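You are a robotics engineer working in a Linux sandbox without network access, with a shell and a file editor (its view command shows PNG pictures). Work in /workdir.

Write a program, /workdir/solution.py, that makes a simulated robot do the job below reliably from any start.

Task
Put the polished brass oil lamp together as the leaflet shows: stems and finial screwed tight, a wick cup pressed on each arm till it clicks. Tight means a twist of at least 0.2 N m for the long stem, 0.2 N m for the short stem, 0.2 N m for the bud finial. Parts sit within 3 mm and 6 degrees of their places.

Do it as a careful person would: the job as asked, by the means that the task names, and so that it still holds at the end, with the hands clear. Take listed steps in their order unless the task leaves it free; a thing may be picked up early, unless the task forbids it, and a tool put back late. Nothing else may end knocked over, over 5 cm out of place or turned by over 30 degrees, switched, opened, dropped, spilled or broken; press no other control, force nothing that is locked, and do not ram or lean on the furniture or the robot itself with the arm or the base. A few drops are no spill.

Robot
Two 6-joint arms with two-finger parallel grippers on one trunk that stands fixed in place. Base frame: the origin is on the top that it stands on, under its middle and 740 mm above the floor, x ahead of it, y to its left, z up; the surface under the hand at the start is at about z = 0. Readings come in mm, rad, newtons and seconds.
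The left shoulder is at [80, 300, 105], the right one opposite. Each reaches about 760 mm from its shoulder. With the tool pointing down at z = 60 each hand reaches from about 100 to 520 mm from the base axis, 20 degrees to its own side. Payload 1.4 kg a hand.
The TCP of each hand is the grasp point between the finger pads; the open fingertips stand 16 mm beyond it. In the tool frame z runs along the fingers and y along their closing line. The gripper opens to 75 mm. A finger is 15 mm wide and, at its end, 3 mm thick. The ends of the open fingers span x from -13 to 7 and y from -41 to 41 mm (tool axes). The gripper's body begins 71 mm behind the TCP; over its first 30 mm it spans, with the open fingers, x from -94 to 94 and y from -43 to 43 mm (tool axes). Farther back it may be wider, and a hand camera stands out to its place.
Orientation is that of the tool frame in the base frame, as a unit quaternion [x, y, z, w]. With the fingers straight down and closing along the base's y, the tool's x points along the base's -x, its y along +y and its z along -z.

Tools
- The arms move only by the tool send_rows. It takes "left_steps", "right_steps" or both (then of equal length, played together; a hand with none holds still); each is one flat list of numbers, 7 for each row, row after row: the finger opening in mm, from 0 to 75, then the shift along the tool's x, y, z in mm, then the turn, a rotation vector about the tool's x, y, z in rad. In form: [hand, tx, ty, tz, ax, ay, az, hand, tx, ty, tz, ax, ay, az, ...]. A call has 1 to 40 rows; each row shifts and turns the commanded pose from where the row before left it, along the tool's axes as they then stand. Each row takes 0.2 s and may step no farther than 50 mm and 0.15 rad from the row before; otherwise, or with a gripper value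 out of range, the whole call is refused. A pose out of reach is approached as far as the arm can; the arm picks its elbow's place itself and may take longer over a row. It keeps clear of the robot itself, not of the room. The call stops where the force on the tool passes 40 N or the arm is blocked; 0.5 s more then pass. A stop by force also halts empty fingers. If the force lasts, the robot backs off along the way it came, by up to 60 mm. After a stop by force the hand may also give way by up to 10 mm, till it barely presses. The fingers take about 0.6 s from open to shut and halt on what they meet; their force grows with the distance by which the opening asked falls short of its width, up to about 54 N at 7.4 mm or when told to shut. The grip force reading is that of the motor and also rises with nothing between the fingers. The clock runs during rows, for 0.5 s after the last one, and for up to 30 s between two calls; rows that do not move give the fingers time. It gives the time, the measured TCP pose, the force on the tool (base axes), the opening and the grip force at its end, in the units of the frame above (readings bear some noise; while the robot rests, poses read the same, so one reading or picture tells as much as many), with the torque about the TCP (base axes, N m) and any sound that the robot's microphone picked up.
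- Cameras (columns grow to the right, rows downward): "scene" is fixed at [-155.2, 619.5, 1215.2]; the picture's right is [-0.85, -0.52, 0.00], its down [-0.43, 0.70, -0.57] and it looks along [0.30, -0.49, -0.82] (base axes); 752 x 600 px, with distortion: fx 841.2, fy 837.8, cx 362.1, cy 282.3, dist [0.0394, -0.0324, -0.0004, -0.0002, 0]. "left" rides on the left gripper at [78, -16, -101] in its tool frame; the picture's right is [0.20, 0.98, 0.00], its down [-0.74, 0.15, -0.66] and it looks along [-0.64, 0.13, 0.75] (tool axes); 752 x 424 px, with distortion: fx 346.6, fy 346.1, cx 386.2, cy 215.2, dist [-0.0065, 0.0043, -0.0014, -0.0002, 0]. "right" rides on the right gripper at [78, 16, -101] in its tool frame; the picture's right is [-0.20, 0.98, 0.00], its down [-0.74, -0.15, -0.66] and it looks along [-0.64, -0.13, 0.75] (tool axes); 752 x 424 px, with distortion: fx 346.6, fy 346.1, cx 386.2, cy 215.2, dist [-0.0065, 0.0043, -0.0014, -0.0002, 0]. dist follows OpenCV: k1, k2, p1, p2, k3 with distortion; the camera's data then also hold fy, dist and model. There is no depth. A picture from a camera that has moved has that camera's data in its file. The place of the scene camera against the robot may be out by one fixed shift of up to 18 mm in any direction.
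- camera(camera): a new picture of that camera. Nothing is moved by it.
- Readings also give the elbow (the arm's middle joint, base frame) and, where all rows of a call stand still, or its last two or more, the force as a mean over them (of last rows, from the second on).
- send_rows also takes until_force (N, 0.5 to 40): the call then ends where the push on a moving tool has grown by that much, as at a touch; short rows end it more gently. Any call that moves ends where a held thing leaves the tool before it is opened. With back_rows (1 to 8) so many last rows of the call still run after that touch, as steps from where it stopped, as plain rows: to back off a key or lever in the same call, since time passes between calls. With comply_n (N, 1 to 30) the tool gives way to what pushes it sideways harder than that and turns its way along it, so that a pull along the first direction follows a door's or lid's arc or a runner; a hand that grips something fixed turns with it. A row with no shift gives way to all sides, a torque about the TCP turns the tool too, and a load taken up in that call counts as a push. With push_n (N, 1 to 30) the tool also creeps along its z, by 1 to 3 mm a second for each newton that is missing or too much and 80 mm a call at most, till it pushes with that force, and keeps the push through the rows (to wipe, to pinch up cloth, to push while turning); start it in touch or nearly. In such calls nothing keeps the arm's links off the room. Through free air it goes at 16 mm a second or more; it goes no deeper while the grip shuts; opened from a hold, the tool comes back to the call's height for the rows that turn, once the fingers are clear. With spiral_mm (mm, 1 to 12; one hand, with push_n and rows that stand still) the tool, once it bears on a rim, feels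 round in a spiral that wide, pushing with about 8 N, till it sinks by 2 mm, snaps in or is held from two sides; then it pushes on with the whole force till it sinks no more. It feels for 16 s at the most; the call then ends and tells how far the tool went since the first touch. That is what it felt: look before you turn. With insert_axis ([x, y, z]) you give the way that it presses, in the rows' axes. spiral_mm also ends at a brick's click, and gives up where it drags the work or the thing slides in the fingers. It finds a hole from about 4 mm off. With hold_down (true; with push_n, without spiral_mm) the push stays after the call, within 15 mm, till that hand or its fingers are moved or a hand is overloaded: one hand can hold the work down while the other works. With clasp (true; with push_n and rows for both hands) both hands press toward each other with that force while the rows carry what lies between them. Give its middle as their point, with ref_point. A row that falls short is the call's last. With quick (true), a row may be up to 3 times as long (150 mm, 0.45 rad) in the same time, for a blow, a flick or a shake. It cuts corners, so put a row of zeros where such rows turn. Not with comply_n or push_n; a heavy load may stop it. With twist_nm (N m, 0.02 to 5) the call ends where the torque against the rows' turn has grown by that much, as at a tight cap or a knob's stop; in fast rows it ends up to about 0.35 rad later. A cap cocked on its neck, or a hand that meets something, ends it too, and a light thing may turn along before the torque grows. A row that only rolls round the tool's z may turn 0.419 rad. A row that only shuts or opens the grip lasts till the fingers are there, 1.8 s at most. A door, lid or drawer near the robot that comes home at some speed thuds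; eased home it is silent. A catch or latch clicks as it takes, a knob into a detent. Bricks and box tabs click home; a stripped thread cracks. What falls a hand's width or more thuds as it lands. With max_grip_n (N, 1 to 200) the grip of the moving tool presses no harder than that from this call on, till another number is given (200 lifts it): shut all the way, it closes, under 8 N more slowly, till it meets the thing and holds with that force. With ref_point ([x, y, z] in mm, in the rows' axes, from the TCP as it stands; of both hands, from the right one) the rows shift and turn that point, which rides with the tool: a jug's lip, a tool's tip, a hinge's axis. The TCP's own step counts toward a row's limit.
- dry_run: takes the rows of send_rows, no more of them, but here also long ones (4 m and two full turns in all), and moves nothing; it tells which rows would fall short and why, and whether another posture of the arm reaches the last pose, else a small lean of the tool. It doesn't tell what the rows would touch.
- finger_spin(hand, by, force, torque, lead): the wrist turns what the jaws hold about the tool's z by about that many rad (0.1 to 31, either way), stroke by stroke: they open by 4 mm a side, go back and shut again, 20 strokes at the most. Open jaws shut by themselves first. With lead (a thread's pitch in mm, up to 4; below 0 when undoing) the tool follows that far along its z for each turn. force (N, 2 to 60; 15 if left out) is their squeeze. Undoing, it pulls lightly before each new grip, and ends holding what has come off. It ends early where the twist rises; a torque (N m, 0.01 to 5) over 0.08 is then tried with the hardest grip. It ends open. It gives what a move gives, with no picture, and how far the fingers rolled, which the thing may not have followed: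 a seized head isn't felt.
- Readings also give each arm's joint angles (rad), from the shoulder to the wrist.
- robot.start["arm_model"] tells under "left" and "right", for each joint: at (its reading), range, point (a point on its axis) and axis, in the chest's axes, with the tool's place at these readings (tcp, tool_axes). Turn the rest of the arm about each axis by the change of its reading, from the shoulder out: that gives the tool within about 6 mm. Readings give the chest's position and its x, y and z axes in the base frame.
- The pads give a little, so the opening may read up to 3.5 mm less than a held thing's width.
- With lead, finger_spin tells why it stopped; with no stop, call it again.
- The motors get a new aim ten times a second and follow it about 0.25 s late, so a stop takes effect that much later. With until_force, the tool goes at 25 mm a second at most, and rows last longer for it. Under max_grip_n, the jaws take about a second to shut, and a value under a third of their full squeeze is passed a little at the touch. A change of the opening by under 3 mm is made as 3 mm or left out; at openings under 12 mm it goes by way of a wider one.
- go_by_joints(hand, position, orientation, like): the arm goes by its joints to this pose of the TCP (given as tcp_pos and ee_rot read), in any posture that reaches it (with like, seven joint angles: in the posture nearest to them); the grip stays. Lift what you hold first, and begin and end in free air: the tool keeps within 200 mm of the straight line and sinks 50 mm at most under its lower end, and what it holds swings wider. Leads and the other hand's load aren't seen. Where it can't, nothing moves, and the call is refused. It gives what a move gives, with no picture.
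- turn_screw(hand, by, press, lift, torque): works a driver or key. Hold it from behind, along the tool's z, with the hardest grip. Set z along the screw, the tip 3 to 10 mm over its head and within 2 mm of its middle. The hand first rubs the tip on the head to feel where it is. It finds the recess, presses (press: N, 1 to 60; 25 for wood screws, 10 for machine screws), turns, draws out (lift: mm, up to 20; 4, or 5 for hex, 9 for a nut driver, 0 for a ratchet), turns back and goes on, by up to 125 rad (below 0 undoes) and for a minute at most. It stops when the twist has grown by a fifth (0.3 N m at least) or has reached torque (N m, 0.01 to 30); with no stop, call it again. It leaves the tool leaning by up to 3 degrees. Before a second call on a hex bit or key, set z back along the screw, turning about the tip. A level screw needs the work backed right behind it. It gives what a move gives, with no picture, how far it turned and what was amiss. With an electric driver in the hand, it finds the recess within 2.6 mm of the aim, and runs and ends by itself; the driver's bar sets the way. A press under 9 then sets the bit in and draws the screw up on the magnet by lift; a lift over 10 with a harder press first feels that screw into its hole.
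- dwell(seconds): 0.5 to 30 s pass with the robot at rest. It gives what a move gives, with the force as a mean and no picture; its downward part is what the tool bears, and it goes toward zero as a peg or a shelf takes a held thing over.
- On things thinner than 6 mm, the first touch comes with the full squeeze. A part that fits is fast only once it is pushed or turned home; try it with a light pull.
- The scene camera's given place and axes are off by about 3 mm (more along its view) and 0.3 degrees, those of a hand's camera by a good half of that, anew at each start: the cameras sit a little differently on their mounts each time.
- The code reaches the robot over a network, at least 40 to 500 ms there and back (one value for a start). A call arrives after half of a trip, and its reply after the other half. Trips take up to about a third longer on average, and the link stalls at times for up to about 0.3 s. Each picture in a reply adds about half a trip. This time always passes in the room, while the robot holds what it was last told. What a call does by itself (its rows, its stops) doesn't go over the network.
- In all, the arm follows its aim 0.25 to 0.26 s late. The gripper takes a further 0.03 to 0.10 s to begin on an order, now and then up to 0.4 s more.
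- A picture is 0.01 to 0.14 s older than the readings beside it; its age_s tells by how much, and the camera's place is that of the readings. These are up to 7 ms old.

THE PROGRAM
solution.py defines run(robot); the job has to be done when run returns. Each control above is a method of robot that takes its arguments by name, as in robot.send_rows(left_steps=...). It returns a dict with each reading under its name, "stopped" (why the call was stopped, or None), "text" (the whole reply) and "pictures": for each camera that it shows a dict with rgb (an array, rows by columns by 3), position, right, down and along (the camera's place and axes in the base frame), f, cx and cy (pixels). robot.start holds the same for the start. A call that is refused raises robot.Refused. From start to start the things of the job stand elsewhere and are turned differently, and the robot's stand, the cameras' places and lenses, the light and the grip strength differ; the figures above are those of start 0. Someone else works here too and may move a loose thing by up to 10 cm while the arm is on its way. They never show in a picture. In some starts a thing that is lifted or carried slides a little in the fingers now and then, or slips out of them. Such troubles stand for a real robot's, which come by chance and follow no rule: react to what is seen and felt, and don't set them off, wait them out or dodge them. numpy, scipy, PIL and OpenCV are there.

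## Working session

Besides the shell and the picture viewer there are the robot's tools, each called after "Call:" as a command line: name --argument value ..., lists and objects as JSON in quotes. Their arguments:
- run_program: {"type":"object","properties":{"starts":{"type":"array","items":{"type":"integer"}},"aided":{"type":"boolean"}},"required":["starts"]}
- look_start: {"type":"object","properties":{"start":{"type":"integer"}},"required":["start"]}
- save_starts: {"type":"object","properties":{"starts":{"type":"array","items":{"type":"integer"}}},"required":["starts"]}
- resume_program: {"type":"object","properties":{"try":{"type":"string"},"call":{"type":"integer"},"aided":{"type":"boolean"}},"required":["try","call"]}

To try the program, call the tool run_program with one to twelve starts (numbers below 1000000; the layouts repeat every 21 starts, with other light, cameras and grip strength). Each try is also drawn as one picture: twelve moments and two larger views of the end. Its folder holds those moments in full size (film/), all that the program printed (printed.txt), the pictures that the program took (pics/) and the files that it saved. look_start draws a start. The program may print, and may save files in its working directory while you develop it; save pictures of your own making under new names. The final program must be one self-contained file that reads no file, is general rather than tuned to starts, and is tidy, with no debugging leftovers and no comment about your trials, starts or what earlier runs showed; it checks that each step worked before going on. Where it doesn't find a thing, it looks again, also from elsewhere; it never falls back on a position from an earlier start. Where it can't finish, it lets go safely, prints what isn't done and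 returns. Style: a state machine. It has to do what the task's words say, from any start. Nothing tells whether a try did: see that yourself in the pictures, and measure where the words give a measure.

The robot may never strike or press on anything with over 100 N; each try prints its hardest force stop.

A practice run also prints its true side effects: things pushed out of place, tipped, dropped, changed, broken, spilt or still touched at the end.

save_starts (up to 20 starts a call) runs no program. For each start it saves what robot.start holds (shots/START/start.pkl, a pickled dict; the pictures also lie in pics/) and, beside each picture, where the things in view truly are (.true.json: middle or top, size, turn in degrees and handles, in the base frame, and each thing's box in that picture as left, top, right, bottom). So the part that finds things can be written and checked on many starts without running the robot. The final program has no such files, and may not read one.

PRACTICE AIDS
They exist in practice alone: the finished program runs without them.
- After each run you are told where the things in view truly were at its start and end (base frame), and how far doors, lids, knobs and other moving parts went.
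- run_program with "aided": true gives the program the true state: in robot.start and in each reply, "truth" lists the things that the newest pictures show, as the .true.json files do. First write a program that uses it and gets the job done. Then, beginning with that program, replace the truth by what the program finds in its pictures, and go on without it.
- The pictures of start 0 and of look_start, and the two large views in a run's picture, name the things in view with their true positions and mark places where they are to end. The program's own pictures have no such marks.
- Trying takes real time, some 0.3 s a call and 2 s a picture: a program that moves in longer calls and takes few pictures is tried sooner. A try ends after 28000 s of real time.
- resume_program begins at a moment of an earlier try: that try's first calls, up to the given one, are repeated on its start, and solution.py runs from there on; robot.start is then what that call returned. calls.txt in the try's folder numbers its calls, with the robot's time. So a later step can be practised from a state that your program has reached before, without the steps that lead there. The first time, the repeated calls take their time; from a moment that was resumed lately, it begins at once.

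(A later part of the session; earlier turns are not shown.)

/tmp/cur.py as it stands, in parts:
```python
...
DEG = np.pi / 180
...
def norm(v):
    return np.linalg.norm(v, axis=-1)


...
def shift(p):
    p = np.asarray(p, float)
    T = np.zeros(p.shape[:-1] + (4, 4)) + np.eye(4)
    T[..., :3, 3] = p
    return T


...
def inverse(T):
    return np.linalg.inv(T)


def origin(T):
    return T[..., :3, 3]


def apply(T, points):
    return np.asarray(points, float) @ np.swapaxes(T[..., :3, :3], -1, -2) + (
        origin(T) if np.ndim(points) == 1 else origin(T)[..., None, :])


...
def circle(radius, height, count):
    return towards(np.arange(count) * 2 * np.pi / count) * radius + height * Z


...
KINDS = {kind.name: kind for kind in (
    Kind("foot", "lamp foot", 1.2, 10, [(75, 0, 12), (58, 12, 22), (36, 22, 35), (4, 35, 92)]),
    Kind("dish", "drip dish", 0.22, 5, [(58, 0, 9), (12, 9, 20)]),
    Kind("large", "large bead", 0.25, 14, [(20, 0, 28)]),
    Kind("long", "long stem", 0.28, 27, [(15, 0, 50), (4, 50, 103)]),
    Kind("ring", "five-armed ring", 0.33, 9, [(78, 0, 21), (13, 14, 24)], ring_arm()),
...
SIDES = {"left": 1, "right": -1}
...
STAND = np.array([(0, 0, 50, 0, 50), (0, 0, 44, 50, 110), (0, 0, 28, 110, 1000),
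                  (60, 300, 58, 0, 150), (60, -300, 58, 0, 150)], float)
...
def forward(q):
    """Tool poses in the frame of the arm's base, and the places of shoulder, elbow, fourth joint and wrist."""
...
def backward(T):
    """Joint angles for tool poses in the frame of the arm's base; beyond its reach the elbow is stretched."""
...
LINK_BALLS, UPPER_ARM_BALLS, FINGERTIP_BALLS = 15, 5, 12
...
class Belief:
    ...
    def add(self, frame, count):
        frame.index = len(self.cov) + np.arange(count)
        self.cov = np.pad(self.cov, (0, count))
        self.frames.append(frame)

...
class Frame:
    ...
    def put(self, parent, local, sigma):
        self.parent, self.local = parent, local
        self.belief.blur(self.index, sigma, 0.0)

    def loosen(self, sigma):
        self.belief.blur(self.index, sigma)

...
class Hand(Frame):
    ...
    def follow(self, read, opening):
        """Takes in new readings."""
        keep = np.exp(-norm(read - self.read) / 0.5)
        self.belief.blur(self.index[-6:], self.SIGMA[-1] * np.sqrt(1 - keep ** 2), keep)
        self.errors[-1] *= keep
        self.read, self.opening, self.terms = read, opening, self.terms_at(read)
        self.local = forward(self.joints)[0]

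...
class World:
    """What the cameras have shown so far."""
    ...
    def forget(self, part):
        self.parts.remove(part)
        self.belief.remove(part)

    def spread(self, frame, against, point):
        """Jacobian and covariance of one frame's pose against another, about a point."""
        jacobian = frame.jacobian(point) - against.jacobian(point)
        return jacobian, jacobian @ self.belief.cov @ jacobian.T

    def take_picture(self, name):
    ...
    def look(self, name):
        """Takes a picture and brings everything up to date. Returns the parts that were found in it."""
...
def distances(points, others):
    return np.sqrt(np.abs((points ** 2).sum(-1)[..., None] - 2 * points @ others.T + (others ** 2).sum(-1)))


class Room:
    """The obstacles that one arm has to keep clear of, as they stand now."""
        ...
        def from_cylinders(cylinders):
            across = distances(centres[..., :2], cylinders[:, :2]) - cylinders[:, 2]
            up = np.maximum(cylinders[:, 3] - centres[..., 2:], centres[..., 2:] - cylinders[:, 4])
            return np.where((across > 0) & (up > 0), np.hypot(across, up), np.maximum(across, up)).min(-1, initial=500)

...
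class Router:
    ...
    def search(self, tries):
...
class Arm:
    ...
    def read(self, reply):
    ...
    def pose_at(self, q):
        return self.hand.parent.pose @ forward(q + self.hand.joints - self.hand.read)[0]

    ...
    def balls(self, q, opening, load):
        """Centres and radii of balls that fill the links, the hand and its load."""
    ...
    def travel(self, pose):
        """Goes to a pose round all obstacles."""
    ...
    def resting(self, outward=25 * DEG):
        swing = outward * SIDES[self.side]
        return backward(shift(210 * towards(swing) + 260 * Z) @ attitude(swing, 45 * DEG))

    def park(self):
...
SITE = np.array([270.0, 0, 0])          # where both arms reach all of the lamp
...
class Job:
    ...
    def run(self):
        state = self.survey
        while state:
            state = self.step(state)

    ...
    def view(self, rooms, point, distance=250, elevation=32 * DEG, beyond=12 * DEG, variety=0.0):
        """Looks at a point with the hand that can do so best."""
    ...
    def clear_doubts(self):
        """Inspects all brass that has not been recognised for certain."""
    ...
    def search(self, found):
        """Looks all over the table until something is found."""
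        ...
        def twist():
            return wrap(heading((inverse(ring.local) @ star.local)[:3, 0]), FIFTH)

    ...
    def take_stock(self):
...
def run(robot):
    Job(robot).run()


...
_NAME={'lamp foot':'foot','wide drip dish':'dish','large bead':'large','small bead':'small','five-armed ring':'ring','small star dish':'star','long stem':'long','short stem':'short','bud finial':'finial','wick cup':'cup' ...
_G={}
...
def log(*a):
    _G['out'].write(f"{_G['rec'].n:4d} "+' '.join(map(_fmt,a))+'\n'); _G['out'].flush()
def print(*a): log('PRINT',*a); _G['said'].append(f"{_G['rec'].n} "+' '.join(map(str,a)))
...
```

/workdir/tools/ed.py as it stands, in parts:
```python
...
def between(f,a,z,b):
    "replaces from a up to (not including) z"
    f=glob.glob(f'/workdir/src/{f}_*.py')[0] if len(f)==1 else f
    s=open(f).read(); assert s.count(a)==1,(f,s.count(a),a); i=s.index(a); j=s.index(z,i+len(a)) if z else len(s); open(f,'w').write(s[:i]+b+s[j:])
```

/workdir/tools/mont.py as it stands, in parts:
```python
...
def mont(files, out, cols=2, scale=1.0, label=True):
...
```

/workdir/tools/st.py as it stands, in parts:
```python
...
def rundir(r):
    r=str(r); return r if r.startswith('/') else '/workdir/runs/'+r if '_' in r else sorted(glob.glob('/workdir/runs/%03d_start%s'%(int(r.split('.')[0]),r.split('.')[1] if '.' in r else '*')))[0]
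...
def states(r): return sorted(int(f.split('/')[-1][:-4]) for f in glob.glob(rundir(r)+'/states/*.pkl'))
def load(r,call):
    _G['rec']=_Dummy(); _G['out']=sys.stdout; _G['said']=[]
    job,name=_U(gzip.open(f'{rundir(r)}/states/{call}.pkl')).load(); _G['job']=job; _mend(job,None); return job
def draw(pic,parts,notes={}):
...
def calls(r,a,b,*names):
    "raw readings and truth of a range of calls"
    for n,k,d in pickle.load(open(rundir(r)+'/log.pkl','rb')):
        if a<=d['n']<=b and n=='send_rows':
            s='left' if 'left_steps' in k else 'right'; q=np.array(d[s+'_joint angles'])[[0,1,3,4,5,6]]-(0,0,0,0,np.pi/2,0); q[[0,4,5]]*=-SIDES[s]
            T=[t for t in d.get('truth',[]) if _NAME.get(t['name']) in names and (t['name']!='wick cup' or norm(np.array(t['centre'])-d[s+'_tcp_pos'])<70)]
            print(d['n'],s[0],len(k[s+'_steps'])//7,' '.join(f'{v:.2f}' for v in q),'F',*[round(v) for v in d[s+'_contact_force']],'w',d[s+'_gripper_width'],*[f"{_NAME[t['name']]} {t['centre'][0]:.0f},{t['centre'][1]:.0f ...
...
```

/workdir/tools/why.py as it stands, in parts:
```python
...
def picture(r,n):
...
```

```bash
cd /workdir; cat > tools/refeed.py <<'E'
def refeed(run,twin,upto,hook=None):
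    "perception only, for a run of the final build; twin: a dev run on the same start"
    d=rundir(run); job=load(twin,0); W=job.world; import json
    def cam(f):
        j=json.load(open(f)); T=shift(j['position']); T[:3,:3]=Rotation.from_matrix(np.c_[j['right'],j['down'],j['along']]).as_matrix(); return j,T
    S=pickle.load(open(rundir(twin)+'/log.pkl','rb'))[0][2]; B={}; M={}
    for a in job.arms:
        T=shift(S[a.side+'_tcp_pos']); T[:3,:3]=Rotation.from_quat(S[a.side+'_ee_rot']).as_matrix()
        B[a.side]=T@inverse(forward(a.hand.read)[0]); M[a.side]=inverse(T)@cam(f'{d}/pics/000_{a.side}.json')[1]
    ns=[int(l.split()[0]) for l in open(d+'/calls.txt') if 'camera' in l]
    fs=sorted((f for f in glob.glob(d+'/pics/*.png') if '/000_' not in f),key=lambda f:int(f.split('/')[-1].split('_')[0]))
    class R:
        def camera(s,camera): return {'pictures':{camera:dict(j,rgb=cv2.imread(f)[:,:,::-1].copy())}}
    W.robot=R()
    for n,f in zip(ns,fs):
        if n>upto: break
        _G['rec'].n=n; name=f[:-4].split('_')[-1]; j,T=cam(f[:-3]+'json')
        for a in job.arms:
            if a.side==name: a.hand.follow(backward(inverse(B[name])@T@inverse(M[name])),75 if n<45 else 50)
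            elif n>5: a.hand.follow(a.resting((75 if n<10 else 25)*DEG),75)
        if n in(2,4): W.take_picture(name); continue
        W.look(name)
        if hook: hook(job,n,f)
    return job
E
tools/py <<'E' | cut -c1-260
exec(open('/workdir/tools/refeed.py').read())
def hook(job,n,f):
    if 'right' in f: print('        ',f[-13:],[(p.kind.name,round(x.score,2),round(x.shown,1)) for p,x in _G['fits'].items() if x.score].__repr__().replace('np.float64',''),job.world.hands['right'].errors[0]/DEG)
refeed('35.44','36.44',215,hook)
print(load('36.44',states('36.44')[-1]).world.hands['right'].errors[0]/DEG)
E
```

```text
   1    look s n=13 +foot,dish,star?,ring,long,large?,finial?,cup?,large?,cup?,cup?,cup?,small? leads=1 | foot 1.00/1.0
   8    look s n=5 +short? | foot 1.00/1.0
  11    look s n=4 | foot 1.00/1.0
  13    look r n=2 +cup? -ring leads=4 | foot 0.05/0.6
         017_right.png [('long', (0.92), (0.5)), ('ring', (0.1), (0.8)), ('foot', (0.05), (0.6))] [-0.8 -0.   0.1  0.9  1.8  4.2]
  15    look r n=3 +cup,small -small?,cup? leads=9 | foot 0.00/0.0
         019_right.png [('long', (0.99), (1.0)), ('cup', (0.85), (1.0)), ('small', (1.0), (0.9))] [-0.4  0.1  0.1 -1.8  4.6  4. ]
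  18    look l n=4 +short -finial?,short? leads=9 | foot 0.84/0.4
  20    look l n=2 +dish? leads=8 | foot 0.00/0.0
  22    look l n=1 +dish -dish,dish? leads=10 | foot 0.00/0.0
  24    look l n=2 leads=9 | foot 0.64/0.0
  27    look l n=2 +star -star? leads=8 | foot 0.00/0.0
  31    look r n=4 +large?,cup -large?,cup? leads=6 | foot 0.66/0.5
         041_right.png [('foot', (0.66), (0.5)), ('long', (0.98), (0.3)), ('cup', (0.82), (1.0))] [-0.4  0.1 -0.2 -3.1  4.5  2.4]
  33    look r n=5 +large -large?,large? leads=8 | foot 0.00/0.0
         043_right.png [('long', (0.95), (0.6)), ('cup', (0.72), (1.0)), ('small', (0.79), (0.6)), ('cup', (0.84), (0.5)), ('large', (0.9), (1.0))] [-1.2  0.   0.1 -3.2  3.6  1.2]
  35    look r n=5 +finial,cup? leads=7 | foot 1.00/0.2
         046_right.png [('cup', (0.91), (0.4)), ('foot', (1.0), (0.2)), ('long', (0.94), (0.4)), ('finial', (0.9), (1.0))] [-1.3 -0.   0.  -3.2  3.4  0.9]
  37    look r n=5 +ring -cup? leads=2 | foot 0.00/0.0
         048_right.png [('long', (1.0), (0.2)), ('large', (0.93), (0.7)), ('small', (0.71), (0.4)), ('cup', (0.77), (0.3)), ('ring', (0.81), (0.7))] [-1.4  0.   0.1 -3.2  3.3  0.8]
  41    look l n=4 +cup -cup?,cup? leads=2 | foot 0.40/0.1
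  45    look r n=4 +cup leads=2 | foot 0.00/0.0
         059_right.png [('ring', (0.89), (0.5)), ('finial', (0.64), (0.8)), ('cup', (0.51), (0.5)), ('large', (0.94), (0.2)), ('cup', (0.87), (0.8))] [-0.9  0.4 -0.1 -3.1  4.   1.1]
  47    look r n=4 +cup leads=1 | foot 0.18/0.1
         062_right.png [('ring', (0.76), (0.5)), ('cup', (0.95), (0.7)), ('cup', (0.82), (0.4)), ('foot', (0.18), (0.1)), ('cup', (0.8), (0.7))] [-0.9  0.4  0.1 -3.2  4.   1. ]
  50    look r n=7 leads=1 | foot 0.54/0.4
         065_right.png [('ring', (0.92), (0.5)), ('long', (0.91), (0.4)), ('cup', (0.94), (1.0)), ('foot', (0.54), (0.4)), ('cup', (0.82), (0.8)), ('cup', (0.86), (0.7)), ('cup', (0.9), (0.3)), ('finial', (1.0), (0.1))] [-1.   0.3  0.1 -3.3  3.9  1. ]
  53    look l n=8 | foot 0.77/0.2
  54    look s n=9 +dish,star?,short?,finial?,cup?,cup?,cup?,small?,large? -small,short,dish,star,large,finial,ring,cup,cup,cup leads=12 | foot 0.04/1.0
  56    look l n=3 +cup? -cup? leads=12 | foot 0.90/0.8
  60    look r n=2 +ring,cup -cup?,cup? leads=7 | foot 0.48/0.5
         077_right.png [('foot', (0.48), (0.5)), ('long', (0.97), (0.1)), ('ring', (0.92), (0.7)), ('cup', (0.75), (0.8))] [-1.   0.3  0.2 -3.4  3.9  0.9]
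  62    look r n=4 +cup,finial? -cup? leads=6 | foot 0.00/0.0
         080_right.png [('ring', (0.92), (0.7)), ('long', (0.97), (0.4)), ('cup', (0.8), (0.1)), ('cup', (0.84), (1.0))] [-1.   0.3  0.2 -3.4  3.9  0.9]
  65    look r n=5 +finial,large? -finial?,large?,finial? leads=6 | foot 0.55/0.2
         083_right.png [('cup', (0.82), (0.6)), ('foot', (0.55), (0.2)), ('cup', (0.82), (1.0)), ('finial', (0.9), (1.0))] [-1.   0.2  0.3 -3.4  3.9  0.9]
  69    look l n=2 +small? -short?,small? leads=6 | foot 0.87/0.2
  71    look l n=6 +short,small -small? leads=5 | foot 0.62/0.3
  73    look l n=5 +star? leads=3 | foot 0.59/0.3
  76    look l n=2 +star -star?,star? leads=4 | foot 0.00/0.0
  79    look l n=2 +dish? -dish leads=3 | foot 0.00/0.0
  82    look l n=1 +dish? -dish? leads=3 | foot 0.00/0.0
  84    look l n=0 leads=2 | foot 0.00/0.0
  87    look r n=6 +cup -cup? leads=1 | foot -
         109_right.png [('ring', (0.78), (0.3)), ('cup', (0.57), (0.9)), ('cup', (0.69), (0.3)), ('long', (0.89), (0.3)), ('finial', (0.96), (0.2)), ('cup', (0.81), (1.0))] [-1.   0.1  0.3 -3.4  3.9  0.9]
  90    look l n=8 +large -large? leads=1 | foot 0.80/0.1
  92    look l n=7 leads=1 | foot 0.82/0.1
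  95    look l n=6 leads=1 | foot 0.64/0.1
  99    look l n=5 leads=2 | foot 0.80/0.1
 101    look l n=5 -long leads=4 | foot 0.57/0.8
 107    look l n=8 +long? leads=3 | foot 0.54/0.8
 108    look s n=11 +dish,star?,ring,large?,short?,finial?,cup?,cup?,cup?,cup?,cup? -cup,cup,ring,cup,cup,finial,small,star,dish?,cup,large leads=10 | foot 0.01/1.0
 112    look r n=2 +ring?,cup -cup?,cup? leads=9 | foot 0.00/0.0
         138_right.png [('ring', (0.24), (0.0)), ('cup', (0.9), (1.0))] [-1.   0.2  0.3 -3.5  3.9  1. ]
 115    look r n=1 -ring? leads=11 | foot 0.00/0.0
         141_right.png [('cup', (0.95), (1.0)), ('ring', (0.03), (0.2))] [-0.9  0.2  0.4 -3.6  3.9  1. ]
 118    look r n=2 +cup -ring leads=11 | foot 0.00/0.0
         145_right.png [('ring', (0.09), (0.6)), ('cup', (0.98), (0.4)), ('cup', (0.76), (1.0))] [-1.   0.3  0.4 -3.6  3.9  1. ]
 121    look r n=3 +cup -cup? leads=10 | foot 0.00/0.0
         148_right.png [('cup', (0.92), (1.0)), ('cup', (0.76), (0.9)), ('cup', (0.89), (1.0))] [-1.   0.2  0.4 -3.5  3.9  1. ]
 125    look r n=4 +finial,finial?,large -large?,finial? leads=10 | foot 0.26/0.3
         152_right.png [('cup', (0.95), (1.0)), ('foot', (0.26), (0.3)), ('finial', (0.96), (1.0)), ('large', (0.78), (1.0))] [-0.9  0.2  0.4 -3.5  3.9  1. ]
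 129    look l n=3 +cup leads=8 | foot 1.00/0.1
 132    look l n=4 +small? -cup?,cup? leads=7 | foot 0.85/0.1
 134    look l n=4 +dish,long,finial? -long?,dish,short?,small? leads=7 | foot 0.38/0.3
 137    look l n=3 leads=6 | foot 0.78/0.4
 140    look r n=1 leads=7 | foot 0.59/0.3
         170_right.png [('foot', (0.59), (0.3)), ('large', (1.0), (0.1))] [-1.   0.2  0.4 -3.5  3.9  0.9]
 142    look r n=4 +ring,cup -finial? leads=3 | foot 0.69/0.3
         172_right.png [('foot', (0.69), (0.3)), ('cup', (0.87), (0.9)), ('cup', (0.73), (0.1)), ('ring', (0.9), (0.8)), ('cup', (0.95), (1.0))] [-1.   0.2  0.4 -3.5  3.9  1. ]
 145    look l n=3 +star -star? leads=3 | foot 0.00/0.0
 148    look l n=2 leads=2 | foot 0.00/0.0
 150    look l n=1 leads=2 | foot 0.00/0.0
 152    look l n=1 leads=1 | foot 0.00/0.0
 155    look l n=5 +small -finial? | foot 0.75/0.6
 157    look l n=6 | foot 0.71/0.5
 160    look l n=4 | foot 0.46/0.4
 164    look l n=5 +large? -small | foot 0.43/0.6
 167    look l n=3 +large? | foot 0.51/0.1
 172    look l n=5 +small -large? | foot 0.55/0.1
 173    look s n=12 +dish,star?,ring,long?,large?,short?,finial?,cup?,cup?,cup?,cup?,cup? -short,cup,cup,cup,finial,large,cup,dish,long,ring,cup,star leads=9 | foot 0.03/0.9
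 177    look l n=4 +dish,long?,short? -dish,short? leads=7 | foot 0.43/0.1
 180    look l n=2 -cup? leads=6 | foot 0.82/0.4
 183    look l n=3 +cup -long?,large? leads=7 | foot 1.00/0.1
 186    look l n=3 +large,cup? -large?,ring,cup? leads=8 | foot 0.94/0.0
 189    look l n=2 -finial? leads=8 | foot 0.00/0.0
 192    look l n=5 +cup,finial -cup? leads=8 | foot 0.91/0.1
 195    look r n=4 +cup? -cup? leads=8 | foot 0.00/0.0
         229_right.png [('large', (0.93), (1.0)), ('cup', (0.95), (0.2)), ('finial', (0.7), (0.2))] [-1.   0.2  0.3 -3.5  3.9  0.9]
 198    look r n=5 +ring,cup -cup?,cup? leads=4 | foot 0.83/0.1
         232_right.png [('foot', (0.83), (0.1)), ('cup', (0.81), (0.5)), ('finial', (1.0), (0.2)), ('ring', (0.91), (0.6)), ('cup', (0.94), (1.0))] [-0.9  0.2  0.4 -3.6  3.9  0.9]
 201    look r n=4 +cup leads=3 | foot 0.00/0.0
         235_right.png [('ring', (0.89), (0.5)), ('cup', (1.0), (0.2)), ('cup', (0.92), (0.1)), ('cup', (0.83), (1.0))] [-0.9  0.1  0.4 -3.5  3.9  0.9]
 205    look l n=6 leads=2 | foot 0.61/0.8
 207    look l n=6 leads=2 | foot 0.59/0.7
 211    look l n=5 leads=2 | foot 0.59/0.4
 215    look l n=5 +star? -large leads=2 | foot 0.58/0.8
[ 0.9  0.1  0.4 -3.7  3.8  1.5]
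```

```bash
cd /workdir; tools/py <<'E' | cut -c1-260
exec(open('/workdir/tools/refeed.py').read())
ims=[]; orig=World._measure
def m(self,picture,part,**k):
    if _G['rec'].n==13 and not ims: ims.append(draw(picture,self.parts))
    J,cov=self.spread(part,picture.camera,part.centre)
    f=orig(self,picture,part,**k)
    if _G['rec'].n==13:
        print(part.kind.name,part.centre,np.sqrt(np.diag(cov))*[1,1,1,57,57,57],f.score,f.shown,f.count,f.twist,f.score and f.twist@np.linalg.pinv(cov,1e-12)@f.twist)
        if f.good and len(ims)<2: ims.append(draw(picture,self.parts))
    return f
World._measure=m
refeed('35.44','36.44',13)
mont(ims,'/workdir/my/m1.png',2)
for r in ('36.44','36.42','36.46','36.47','34.33','34.35','34.24','34.29','34.34','34.37','34.38','34.39'):
    W=load(r,states(r)[-1]).world
    print(r,[(h.errors[0]/DEG).round(1).tolist() for h in W.hands.values()],[origin(h.parent.pose).round().tolist() for h in W.hands.values()])
E
```

```text
   1    look s n=13 +foot,dish,star?,ring,long,large?,finial?,cup?,large?,cup?,cup?,cup?,small? leads=1 | foot 1.00/1.0
   8    look s n=5 +short? | foot 1.00/1.0
  11    look s n=4 | foot 1.00/1.0
long [324.5  67.8  13.4] [20.  20.1 11.7  2.9  3.   2.5] 0.9222222222222223 0.5084745762711864 90 [-12.9  46.9   3.2   0.   -0.    0.1] 12.648187445083831
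ring [ 439.  -127.6   12. ] [2.3 2.5 5.6 1.2 2.  0.7] 0.09567901234567901 0.7902439024390244 648 [-7.4 -6.9 11.9 -0.  -0.  -0. ] 11.861310369377208
foot [475.7 130.4  45.5] [2.4 2.6 6.2 1.2 2.  2.1] 0.046413502109704644 0.5642857142857143 237 [-3.2  0.6  8.9  0.  -0.1  0. ] 3.4519227641185415
  13    look r n=2 +cup? -ring leads=4 | foot 0.05/0.6
36.44 [[0.1, -0.0, 0.1, 0.0, -0.1, 0.0], [0.9, 0.1, 0.4, -3.7, 3.8, 1.5]] [[69.0, 299.0, -2.0], [57.0, -295.0, 1.0]]
36.42 [[0.0, -0.2, 0.4, -3.7, 0.2, -1.9], [-0.1, 0.4, 0.1, 2.3, -0.4, 2.6]] [[46.0, 299.0, 0.0], [70.0, -304.0, -3.0]]
36.46 [[0.1, 0.4, -0.2, -0.1, 0.1, -0.5], [0.0, 0.7, -0.6, 0.1, 0.0, 0.6]] [[63.0, 300.0, -1.0], [63.0, -302.0, -2.0]]
36.47 [[0.2, 0.1, 0.2, 0.8, 0.6, -2.3], [0.1, 0.4, 0.1, -0.5, 0.5, 0.7]] [[65.0, 301.0, -2.0], [61.0, -301.0, -1.0]]
34.33 [[-0.5, 0.3, 0.1, -0.5, -1.0, 1.3], [0.0, -0.1, 0.1, 1.7, 1.3, 3.9]] [[59.0, 297.0, -1.0], [65.0, -302.0, -0.0]]
34.35 [[0.7, 0.4, 0.9, 2.7, 3.0, -1.6], [0.2, 0.4, -0.1, -0.5, 0.8, 2.2]] [[72.0, 304.0, -2.0], [55.0, -301.0, -1.0]]
34.24 [[-0.2, 0.0, 0.1, -1.0, -1.4, -3.3], [-0.6, 0.9, 0.6, -0.4, -2.4, 5.7]] [[63.0, 304.0, -1.0], [71.0, -303.0, -1.0]]
34.29 [[0.3, 0.0, 0.6, 0.7, 0.8, 2.8], [-0.1, 0.8, 0.1, 0.7, -0.8, 2.1]] [[63.0, 298.0, -1.0], [63.0, -303.0, -1.0]]
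34.34 [[-0.4, 0.1, 0.5, 0.9, -0.6, -1.3], [-0.8, -0.3, 0.7, 1.8, -0.6, -4.2]] [[68.0, 303.0, -2.0], [71.0, -293.0, -3.0]]
34.37 [[-0.6, -0.4, 0.3, 2.9, -1.7, 4.4], [-0.0, 0.5, 0.3, 2.2, -0.0, -2.5]] [[65.0, 294.0, -5.0], [66.0, -299.0, -4.0]]
34.38 [[-0.3, 0.7, 0.0, 2.2, -1.0, 2.1], [0.4, 0.0, -0.1, -2.4, 1.6, -0.7]] [[75.0, 302.0, -4.0], [53.0, -294.0, 0.0]]
34.39 [[0.2, 0.3, 0.3, -1.5, 0.5, 0.0], [-0.0, 0.1, 0.6, -2.8, -0.5, 1.8]] [[61.0, 301.0, -0.0], [59.0, -301.0, 0.0]]
```

View /workdir/my/m1.png

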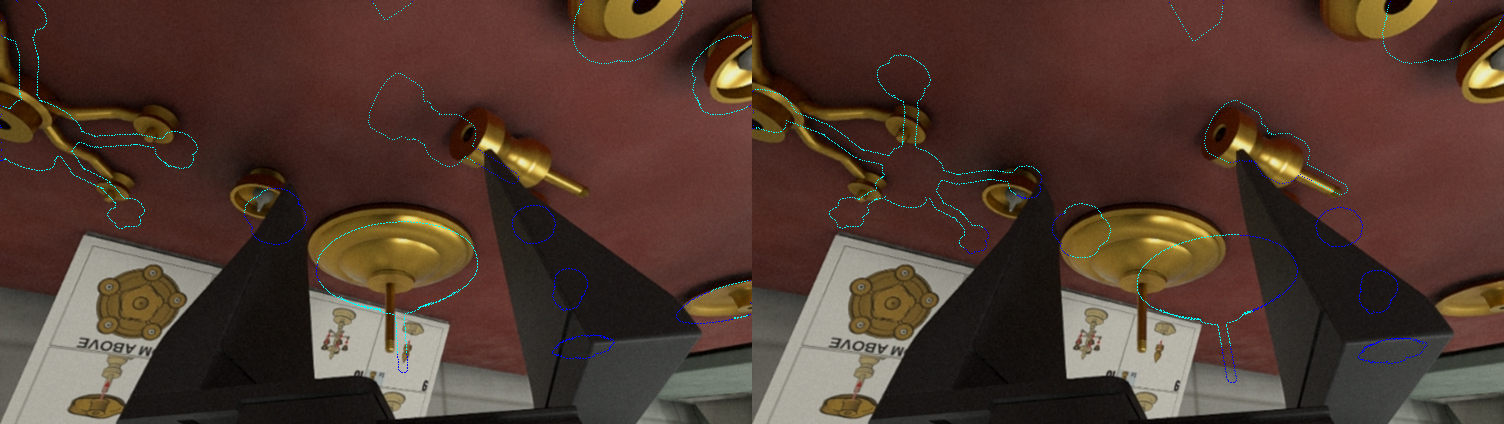

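```bash
cd /workdir; for s in 42 46; do ls runs/035_start$s/pics | grep png | sort -n | grep -B4 -A4 scene | tail -24 | tr '\n' ' '; echo; done; for d in runs/03[2346]_*; do awk '/STATE make_room/{n++} n&&/STATE (pick|slide_foot|choose)/{exit} /look/{ if (match($0,/ -[a-z?,]+/)) {s=substr($0,RSTART+2,RLENGTH-2); gsub(/[a-z]+\?,?/,"",s); if (s!="") printf "%s %s:%s ", $1,$3,s} }' $d/trace.txt | sed "s/^./${d: -11} &/;s/.$/\n/"; done
```

```text
030_right.png 035_left.png 039_right.png 043_right.png 044_scene.png 048_right.png 050_right.png 060_scene.png 065_right.png 066_scene.png 070_left.png 072_left.png 074_left.png 079_left.png -- 813_left.png 814_right.png 820_right.png 822_right.png 825_scene.png 826_left.png 827_right.png 831_right.png 834_right.png 
554_left.png 557_left.png 559_left.png 562_left.png -- 1106_left.png 1107_right.png 1113_left.png 1116_left.png 1119_scene.png 1120_right.png 1121_left.png 1131_right.png 1134_right.png -- 1216_right.png 1217_left.png 1230_right.png 1231_left.png 1235_scene.png 1238_left.png 1246_right.png 1248_right.png 1253_right.png 
032_start18 36 l:small 39 r:small
032_start21 36 r:cup
033_start24 26 l:small
033_start26 37 r:cup
033_start33 37 r:cup
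033_start35 14 r:long, 33 r:short 41 r:short,cup 43 r:cup, 52 l:ring, 57 r:cup,short 80 r:star,small,short, 82 r:large,cup 97 r:cup,ring,cup 110 l:ring 115 r:cup,short,cup,ring 124 r:short 147 l:finial 150 r:short 153 l:ring 155 l:finial 163 r:ring 169 r:cup,cup 174 r:finial 188 r:finial,short,cup 194 l:cup
034_start34 27 s:short
036_start46 16 l:large 18 l:cupsed: -e expression #1, char 10: unknown option to 's'
sed: -e expression #1, char 10: unknown option to 's'
sed: -e expression #1, char 10: unknown option to 's'
```

```bash
cd /workdir; tools/py <<'E' | cut -c1-260
import json
d='/workdir/runs/035_start42/pics/'; e='/workdir/runs/035_start46/pics/'
F=[d+'822_right.png',d+'825_scene.png',d+'827_right.png',e+'1116_left.png',e+'1119_scene.png',e+'1121_left.png']
mont(F,'/workdir/my/m1.png',3,.7)
for twin,fs in (('36.42',[d+'814_right.png',d+'820_right.png',F[0],F[2]]),('36.46',[e+'1113_left.png',F[3],F[5]])):
    job=load(twin,0); S=pickle.load(open(rundir(twin)+'/log.pkl','rb'))[0][2]; q0={a.side:a.hand.read for a in job.arms}
    job=load(twin,states(twin)[-1])
    def cam(f):
        j=json.load(open(f)); T=shift(j['position']); T[:3,:3]=Rotation.from_matrix(np.c_[j['right'],j['down'],j['along']]).as_matrix(); return T
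    for f in fs:
        a=[a for a in job.arms if a.side in f][0]
        T=shift(S[a.side+'_tcp_pos']); T[:3,:3]=Rotation.from_quat(S[a.side+'_ee_rot']).as_matrix()
        B=T@inverse(forward(q0[a.side])[0]); M=inverse(T)@cam(os.path.dirname(f)+f'/000_{a.side}.json')
        R=cam(f[:-3]+'json')@inverse(M); q=backward(inverse(B)@R); c,r=a.balls(q,58,None)
        across = distances(c[..., :2], STAND[:, :2]) - STAND[:, 2]; up = np.maximum(STAND[:, 3] - c[..., 2:], c[..., 2:] - STAND[:, 4])
        g=np.where((across > 0) & (up > 0), np.hypot(across, up), np.maximum(across, up))-r[:,None]; g[:5]=500; i,k=np.unravel_index(g.argmin(),g.shape)
        print(f[-14:],'read',origin(R),'true',origin(a.pose_at(q)),'z',a.pose_at(q)[:3,2].round(2).tolist(),'q',q/DEG,'gap',g.min().round(1),'ball',i-LINK_BALLS,c[i],r[i],'cyl',k,'base',origin(B),origin(a.hand.parent.pose))
E
grep -E "foot .* err" runs/036_start42/trace.txt | tail -2; grep -E "foot .* err" runs/036_start46/trace.txt | tail -1
```

```text
/814_right.png read [230.2  -8.1 296.6] true [228.8 -16.3 282.7] z [0.39, 0.72, -0.58] q [ 59.  -20.   98.5  43.6  -2.4  -3. ] gap 120.0 ball 31 [159.9 -54.8 337.3] 21.0 cyl 2 base [  60.2 -300.     0. ] [  70.2 -304.2   -2.6]
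/820_right.png read [129.  -58.   76.1] true [133.7 -72.3  63.2] z [0.35, 0.61, -0.71] q [ 80.7 -37.4 151.   20.3  13.3  12.8] gap 35.9 ball 43 [  51.9 -184.4   81.7] 22.0 cyl 4 base [  60.2 -300.     0. ] [  70.2 -304.2   -2.6]
/822_right.png read [130.7 -55.1  62.1] true [135.6 -69.6  49.2] z [0.35, 0.61, -0.71] q [ 80.4 -35.5 153.6  15.7  13.2  12.5] gap 38.6 ball 43 [  53.7 -181.6   67.6] 22.0 cyl 4 base [  60.2 -300.     0. ] [  70.2 -304.2   -2.6]
/827_right.png read [118.9 -55.2  48.3] true [123.6 -70.6  36. ] z [0.25, 0.59, -0.77] q [ 79.3 -31.8 152.8  16.6   6.9  10.6] gap 33.6 ball 43 [  52.1 -186.7   67.2] 22.0 cyl 4 base [  60.2 -300.     0. ] [  70.2 -304.2   -2.6]
/1113_left.png read [ 31.4 129.   70.1] true [ 33.5 131.4  65.8] z [-0.55, -0.45, -0.71] q [-70.5 -41.7 148.9  53.3  42.8  63.2] gap 17.9 ball 43 [129.8 231.4  83.5] 22.0 cyl 3 base [ 60.1 300.1   0. ] [ 63.5 300.3  -0.9]
/1116_left.png read [ 27.1 125.6  53.4] true [ 29.5 128.3  49. ] z [-0.56, -0.43, -0.71] q [-72.4 -39.5 152.1  47.8  42.6  61.6] gap 19.6 ball 43 [127.3 226.6  67.2] 22.0 cyl 3 base [ 60.1 300.1   0. ] [ 63.5 300.3  -0.9]
/1121_left.png read [ 24.6 120.8  39.8] true [ 27.2 123.7  35.3] z [-0.56, -0.43, -0.71] q [-74.2 -38.3 155.   41.9  42.   59.6] gap 21.8 ball 43 [125.3 221.8  53.3] 22.0 cyl 3 base [ 60.1 300.1   0. ] [ 63.5 300.3  -0.9]
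1112    look r n=13 | foot 1.00/0.2 err [-2.  -1.3 -0.3] tilt 0/0
1115    look r n=7 | foot 0.99/0.4 err [-1.1 -1.6 -0.3] tilt 0/0
1135    look l n=8 | foot 0.99/0.5 err [ 0.8 -0.5 -0.4] tilt 0/0
```

View /workdir/my/m1.png

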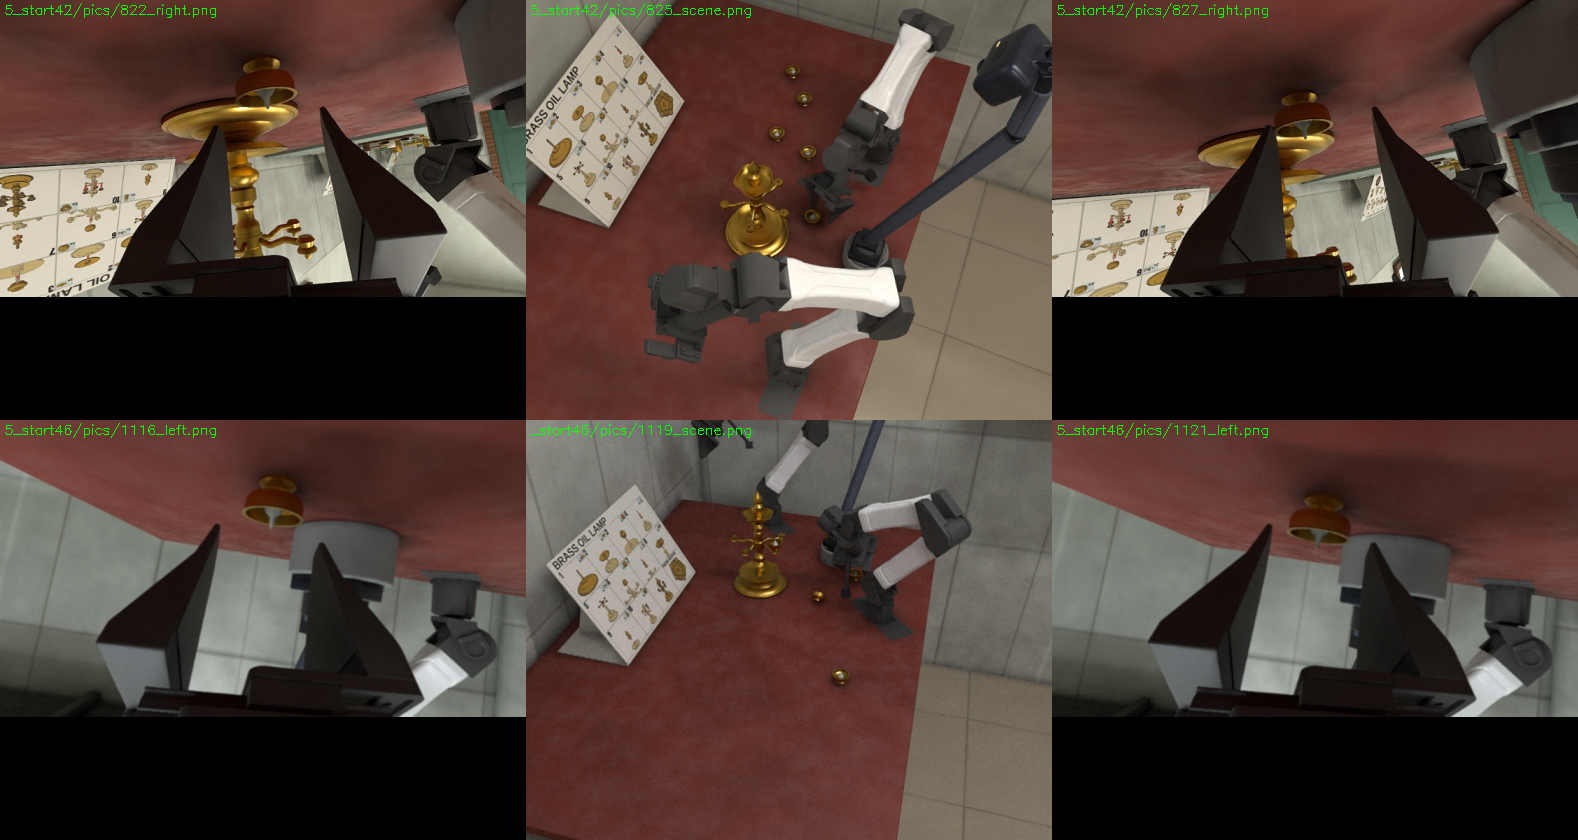

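```bash
cd /workdir; tools/py <<'E' | cut -c1-260
ims=[]
for f,b in (('35.46/pics/1119_scene.png',(470,220,590,340)),('35.42/pics/822_right.png',(570,100,710,240)),('35.46/pics/1116_left.png',(590,190,710,310))):
    r,p=f.split('/',1); im=cv2.imread(rundir(r)+'/'+p)[b[1]:b[3],b[0]:b[2]]; ims.append(cv2.resize((255*(im/255)**.6).astype(np.uint8),(400,400),interpolation=cv2.INTER_CUBIC))
P=[]
for d in sorted(glob.glob('/workdir/runs/0[123]*')):
    if not os.path.exists(d+'/log.pkl'): continue
    try: L=pickle.load(open(d+'/log.pkl','rb'))
    except Exception: continue
    for n,k,e in L:
        for s in SIDES:
            if s+'_steps' in k and s+'_tcp_pos' in e:
                T=shift(e[s+'_tcp_pos']); T[:3,:3]=Rotation.from_quat(e[s+'_ee_rot']).as_matrix(); c=apply(T,[85,-16*SIDES[s],-110])-(60,300*SIDES[s],0)
                hit="robot's body" in e['text']
                if hit: print(d[-11:],e.get('n'),s,c,origin(T),e['stopped'])
                if norm(c[:2])<150 and c[2]<130: P.append((*c,hit))
P=np.array(P); im=np.full((400,400,3),255,np.uint8)
for x,y,z,h in P[np.argsort(-P[:,2])]: cv2.putText(im,'%d'%z,(int(100+2*x-8),int(380-2*abs(y))),0,.3,(0,0,255) if h else (0,0,0) if z<75 else (200,150,0))
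cv2.circle(im,(100,380),116,(0,200,0)); cv2.rectangle(im,(28,180),(172,380),(0,200,0))
mont(ims+[im],'/workdir/my/m1.png',4)
E
```

```text
/012_start0 None left [ -39.8 -178.5  191.4] [ 44.3 112.   53.9] None
032_start30 896 right [ -11.2 -130.6   59.2] [ 180.7 -386.1   45. ] None
```

View /workdir/my/m1.png

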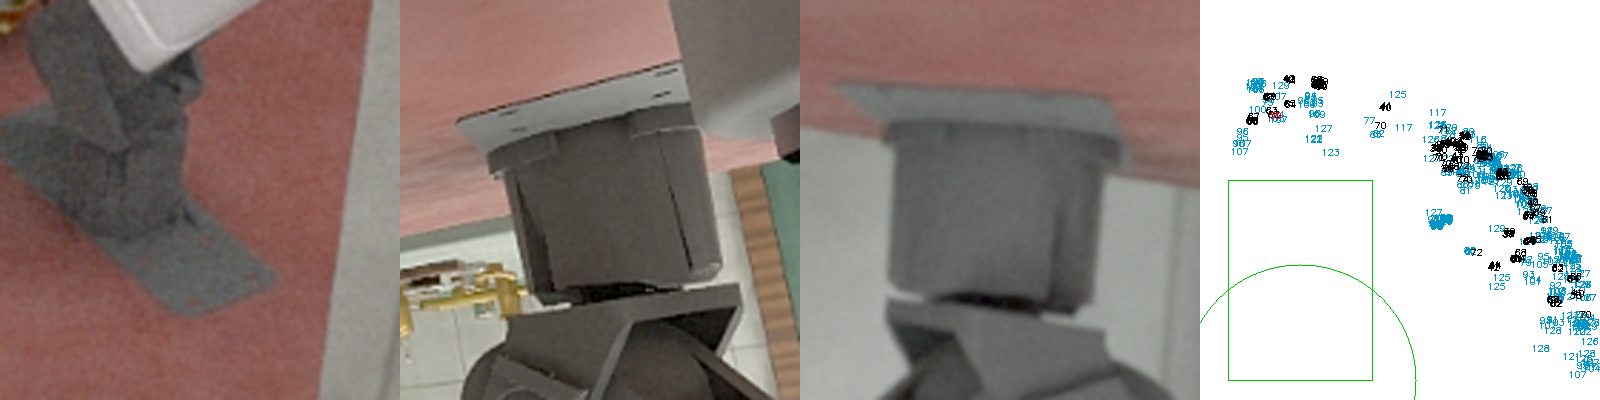

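```bash
cd /workdir; tools/e <<'E'
sub('c','''(60, -300, 58, 0, 150)], float)
''','''(60, -300, 58, 0, 150)], float)
BASE_PLATES = np.array([(60, y, 50, 0, 66) for y in (-368, -232, 232, 368)], float)
''')
sub('f','''        table, stand = centres[..., 2].copy(), (from_cylinders(STAND) - 8 + radii) / 2
''','''        table, stand = centres[..., 2].copy(), (from_cylinders(np.vstack([STAND, BASE_PLATES])) - 8 + radii) / 2
''')
sub('c','''        self.belief = belief
        belief.add(self, len(sigma))
        self.put(parent, local, sigma)
''','''        self.belief, self.first_guess = belief, (parent, local, sigma)
        belief.add(self, len(sigma))
        self.reset()

    def reset(self):
        self.put(*self.first_guess)
''')
sub('c','''        self.errors = np.zeros((4, 6))
        self.read, self.terms''','''        self.read, self.terms''')
sub('c','''    def terms_at(self, q):
''','''    def reset(self):
        super().reset()
        self.errors, self.local = np.zeros((4, 6)), forward(self.read)[0]

    def terms_at(self, q):
''')
sub('e','''        self.dropped = set()  ''','''        self.missed = False             # whether a part has been missing from where it was seen
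        self.dropped = set()  ''')
sub('e','''    def spread(self, frame''','''    def start_afresh(self):
        """Forgets the parts and what they have shown about the errors of the arms and the cameras."""
        while self.parts:
            self.forget(self.parts[0])
        for frame in self.belief.frames:
            frame.reset()
        self.foot, self.leads, self.missed = None, [], False

    def spread(self, frame''')
sub('e','''                if part is self.foot:
                    part.loosen(gone * np.array([35, 35, 0, 0, 0, 0.3]))
''','''                self.missed |= gone
                if part is self.foot:
                    part.loosen(gone * np.array([35, 35, 0, 0, 0, 0.3]))
''')
between('h','    def take_stock(self):','''        sites = SITE +''','''    def take_stock(self):
        """Calibrates both arms on the parts. If one of them is moved meanwhile, that has to be done again."""
        world = self.world
        if not world.foot:
            self.search(lambda: world.foot)
        for arm in self.arms[::-1]:
            for variety in (0, 2, 4):
                rooms, place = [Room(arm, alone=True)], origin(world.foot.pose)
                if world.missed or world.foot in self.view(rooms, place, 330, 38 * DEG, variety=variety):
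                    break
        if not world.missed:
            self.clear_doubts()
        self.overlook()
        if not world.missed or self.steps[self.stage] > 5:
            return self.choose_site
        world.start_afresh()
        self.inspected = []
        world.look("scene")
        return self.take_stock

    def choose_site(self):
        start = origin(self.world.foot.pose) * (1, 1, 0)
''')
sub('h','''    def inspect(self, point):
''','''    def overlook(self):
        """Looks at the whole table with both arms out of the way."""
        for arm in self.arms:
            arm.park()
        self.world.look("scene")

    def inspect(self, point):
''')
sub('h','''            for arm in self.arms:
                arm.park()
            places =''','''            self.overlook()
            places =''')
sub('h','''            self.inspected = self.inspected[-1:]
            world.look("scene")
''','''            self.inspected = self.inspected[-1:]
''')
E
tools/py <<'E' | cut -c1-260
for d in sorted(glob.glob('/workdir/runs/0[123]*')):
    if not os.path.exists(d+'/trace.txt') or 'slipped' not in open(d+'/trace.txt').read(): continue
    L=[e for e in pickle.load(open(d+'/log.pkl','rb')) if e[0]!='refused']
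    for l in open(d+'/trace.txt'):
        if 'PRINT' in l and 'slipped' in l:
            n=int(l.split()[0]); i=[k for k,e in enumerate(L) if e[2]['n']==n][0]; s='left' if 'left_steps' in L[i][1] else 'right'
            j=i
            while j>0 and not (s+'_steps' in L[j][1] and L[j][1][s+'_steps'][0]>5): j-=1
            kind=[k.name for k in KINDS.values() if k.title in l]; p=np.array(L[i][2][s+'_tcp_pos']); T=[]
            for e in L[i+1:i+25]: T+=[t for t in e[2].get('truth') or [] if e[0]=='camera' and [_NAME.get(t['name'])]==kind and abs(t['centre'][2]-157)>2]
            t=min(T,key=lambda t:norm((p-t['centre'])[:2])) if T else None
            print(d[-11:],n,l.split()[2],kind,'dt %.0f'%(L[i][2]['t']-L[j][2].get('t',0)),'from',np.array(L[j][2].get(s+'_tcp_pos',[0])),'at',p,'->',t and (t['centre'],t['tilt']))
E
```

```text
/026_start0 792 put_down: ['cup'] dt 9 from [ 235.8 -168.7   21.9] at [ 237.1 -168.8   27.9] -> ([188.0, -171.0, 15.0], 58)
/026_start0 806 pick: ['cup'] dt 3 from [ 462.9 -145.9   24.4] at [ 457.1 -149.5   63.9] -> ([458.0, -202.0, 15.0], 58)
/026_start0 895 pick: ['cup'] dt 4 from [ 311.6 -245.2   19.8] at [ 310.4 -245.9   61.3] -> ([339.0, -251.0, 15.0], 58)
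/026_start0 1125 pick: ['cup'] dt 4 from [ 408.5 -455.6   25.9] at [ 402.4 -451.6   66.6] -> ([416.0, -439.0, 15.0], 58)
/029_start0 848 pick: ['cup'] dt 3 from [ 297.2 -388.2   22.9] at [ 295.1 -374.4   65.3] -> ([316.0, -395.0, 15.0], 58)
030_start10 1205 fit: ['cup'] dt 5 from [ 239.  -120.2   23.3] at [ 265.6 -123.1  143.4] -> ([256.0, -101.0, 11.0], 180)
031_start10 54 put_down: ['cup'] dt 8 from [225.3 -44.5  23.9] at [ 287.3 -201.9   62.9] -> ([317.0, -238.0, 11.0], 180)
031_start10 558 pick: ['star'] dt 3 from [466.3 350.9  35.7] at [458.  347.1  82.3] -> ([459.0, 346.0, 11.0], 0)
031_start10 575 pick: ['star'] dt 3 from [456.  350.2  36.8] at [447.2 347.   83.3] -> ([444.0, 348.0, 11.0], 0)
031_start13 604 pick: ['finial'] dt 4 from [541.3  24.8  29.8] at [536.9  20.5  69.7] -> ([549.0, 2.0, 13.0], 93)
031_start20 309 pick: ['ring'] dt 2 from [513.1 555.6  22.7] at [512.  554.3  83.9] -> ([497.0, 551.0, 12.0], 0)
032_start19 604 fit: ['finial'] dt 7 from [ 332.1 -307.4   23.7] at [ 385.8 -235.8  127.1] -> ([364.0, -261.0, 13.0], 93)
032_start21 77 pick: ['dish'] dt 3 from [279.7 286.5  17.4] at [275.6 278.2  62.5] -> ([275.0, 279.0, 10.0], 0)
032_start21 297 fit: ['ring'] dt 6 from [ 471.8 -242.3   27.8] at [ 443.5 -199.8  253. ] -> ([442.0, -221.0, 50.0], 0)
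032_start22 943 pick: ['cup'] dt 3 from [517.   56.4  27.1] at [513.3  67.8  69.8] -> ([461.0, 69.0, 11.0], 180)
033_start31 686 pick: ['finial'] dt 3 from [ 195.8 -244.6   24.6] at [ 198.6 -245.5   61.1] -> ([157.0, -212.0, 13.0], 93)
033_start32 62 pick: ['cup'] dt 3 from [237.7 -76.6  24.7] at [231.4 -77.4  66.2] -> ([232.0, -93.0, 15.0], 58)
034_start33 93 pick: ['finial'] dt 3 from [260.5 -93.8  20.2] at [258.7 -95.7  62. ] -> ([257.0, -118.0, 13.0], 93)
034_start35 394 pick: ['small'] dt 4 from [342.8 184.8  28.1] at [337.2 191.4  71.7] -> ([334.0, 192.0, 10.0], 0)
036_start46 613 fit: ['star'] dt 6 from [698.1 504.3  24.6] at [685.  381.1 128.4] -> ([676.0, 432.0, 44.0], 0)
```

```bash
cd /workdir
tools/py <<'E'
for k in KINDS.values(): print(k.name,[(round(r.tilt/DEG),round(r.height,1)) for r in k.rests].__repr__().replace('np.float64',''))
E
grep -n "laid(\|rest_of(\|resting_sigma(" src/*.py | cut -c1-170; ls runs/035_start47/pics | grep scene.png | sort -n | tr '\n' ' '
```

```text
foot [(0, (-0.0))]
dish [(0, (-0.0)), (180, (20.3))]
large [(0, 0), (90, (20.5))]
long [(0, (-0.0)), (92, (15.2))]
ring [(0, (-0.0)), (180, (23.9))]
small [(0, 0), (90, (14.9))]
short [(0, (-0.0)), (92, (14.2))]
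star [(0, (-0.0)), (180, (21.5))]
finial [(0, (-0.0)), (94, (14.6))]
cup [(0, 0), (58, 9.4), (90, 17.7), (180, (21.2))]
src/b_shapes.py:36:def rest_of(kind, pose):
src/b_shapes.py:40:def laid(pose, rest):
src/e_world.py:4:def resting_sigma(pose, across, yaw):
src/e_world.py:173:        part = Part(self.belief, kind, laid(pose, rest_of(kind, pose)), resting_sigma(pose, 8, 0.1))
src/g_plan.py:60:    grip, rest = GRIPS[kind.name], rest_of(kind, pose)
src/g_plan.py:68:    places = laid(pose, rest) @ spin("z", spins + leans) @ shift(moved[:, None] * aside)
src/h_job.py:287:            foot.put(None, shift(origin(arm.hand.pose) * (1, 1, 0)), resting_sigma(foot.local, 6, 0.01))
src/h_job.py:436:        self.let_go(None, laid(part.pose, rest_of(kind, pose)), resting_sigma(pose, 4, 0.1))
000_scene.png 001_scene.png 010_scene.png 014_scene.png 015_scene.png 060_scene.png 083_scene.png 107_scene.png 129_scene.png 144_scene.png 149_scene.png 163_scene.png 168_scene.png 190_scene.png 434_scene.png 658_scene.png 908_scene.png 
```

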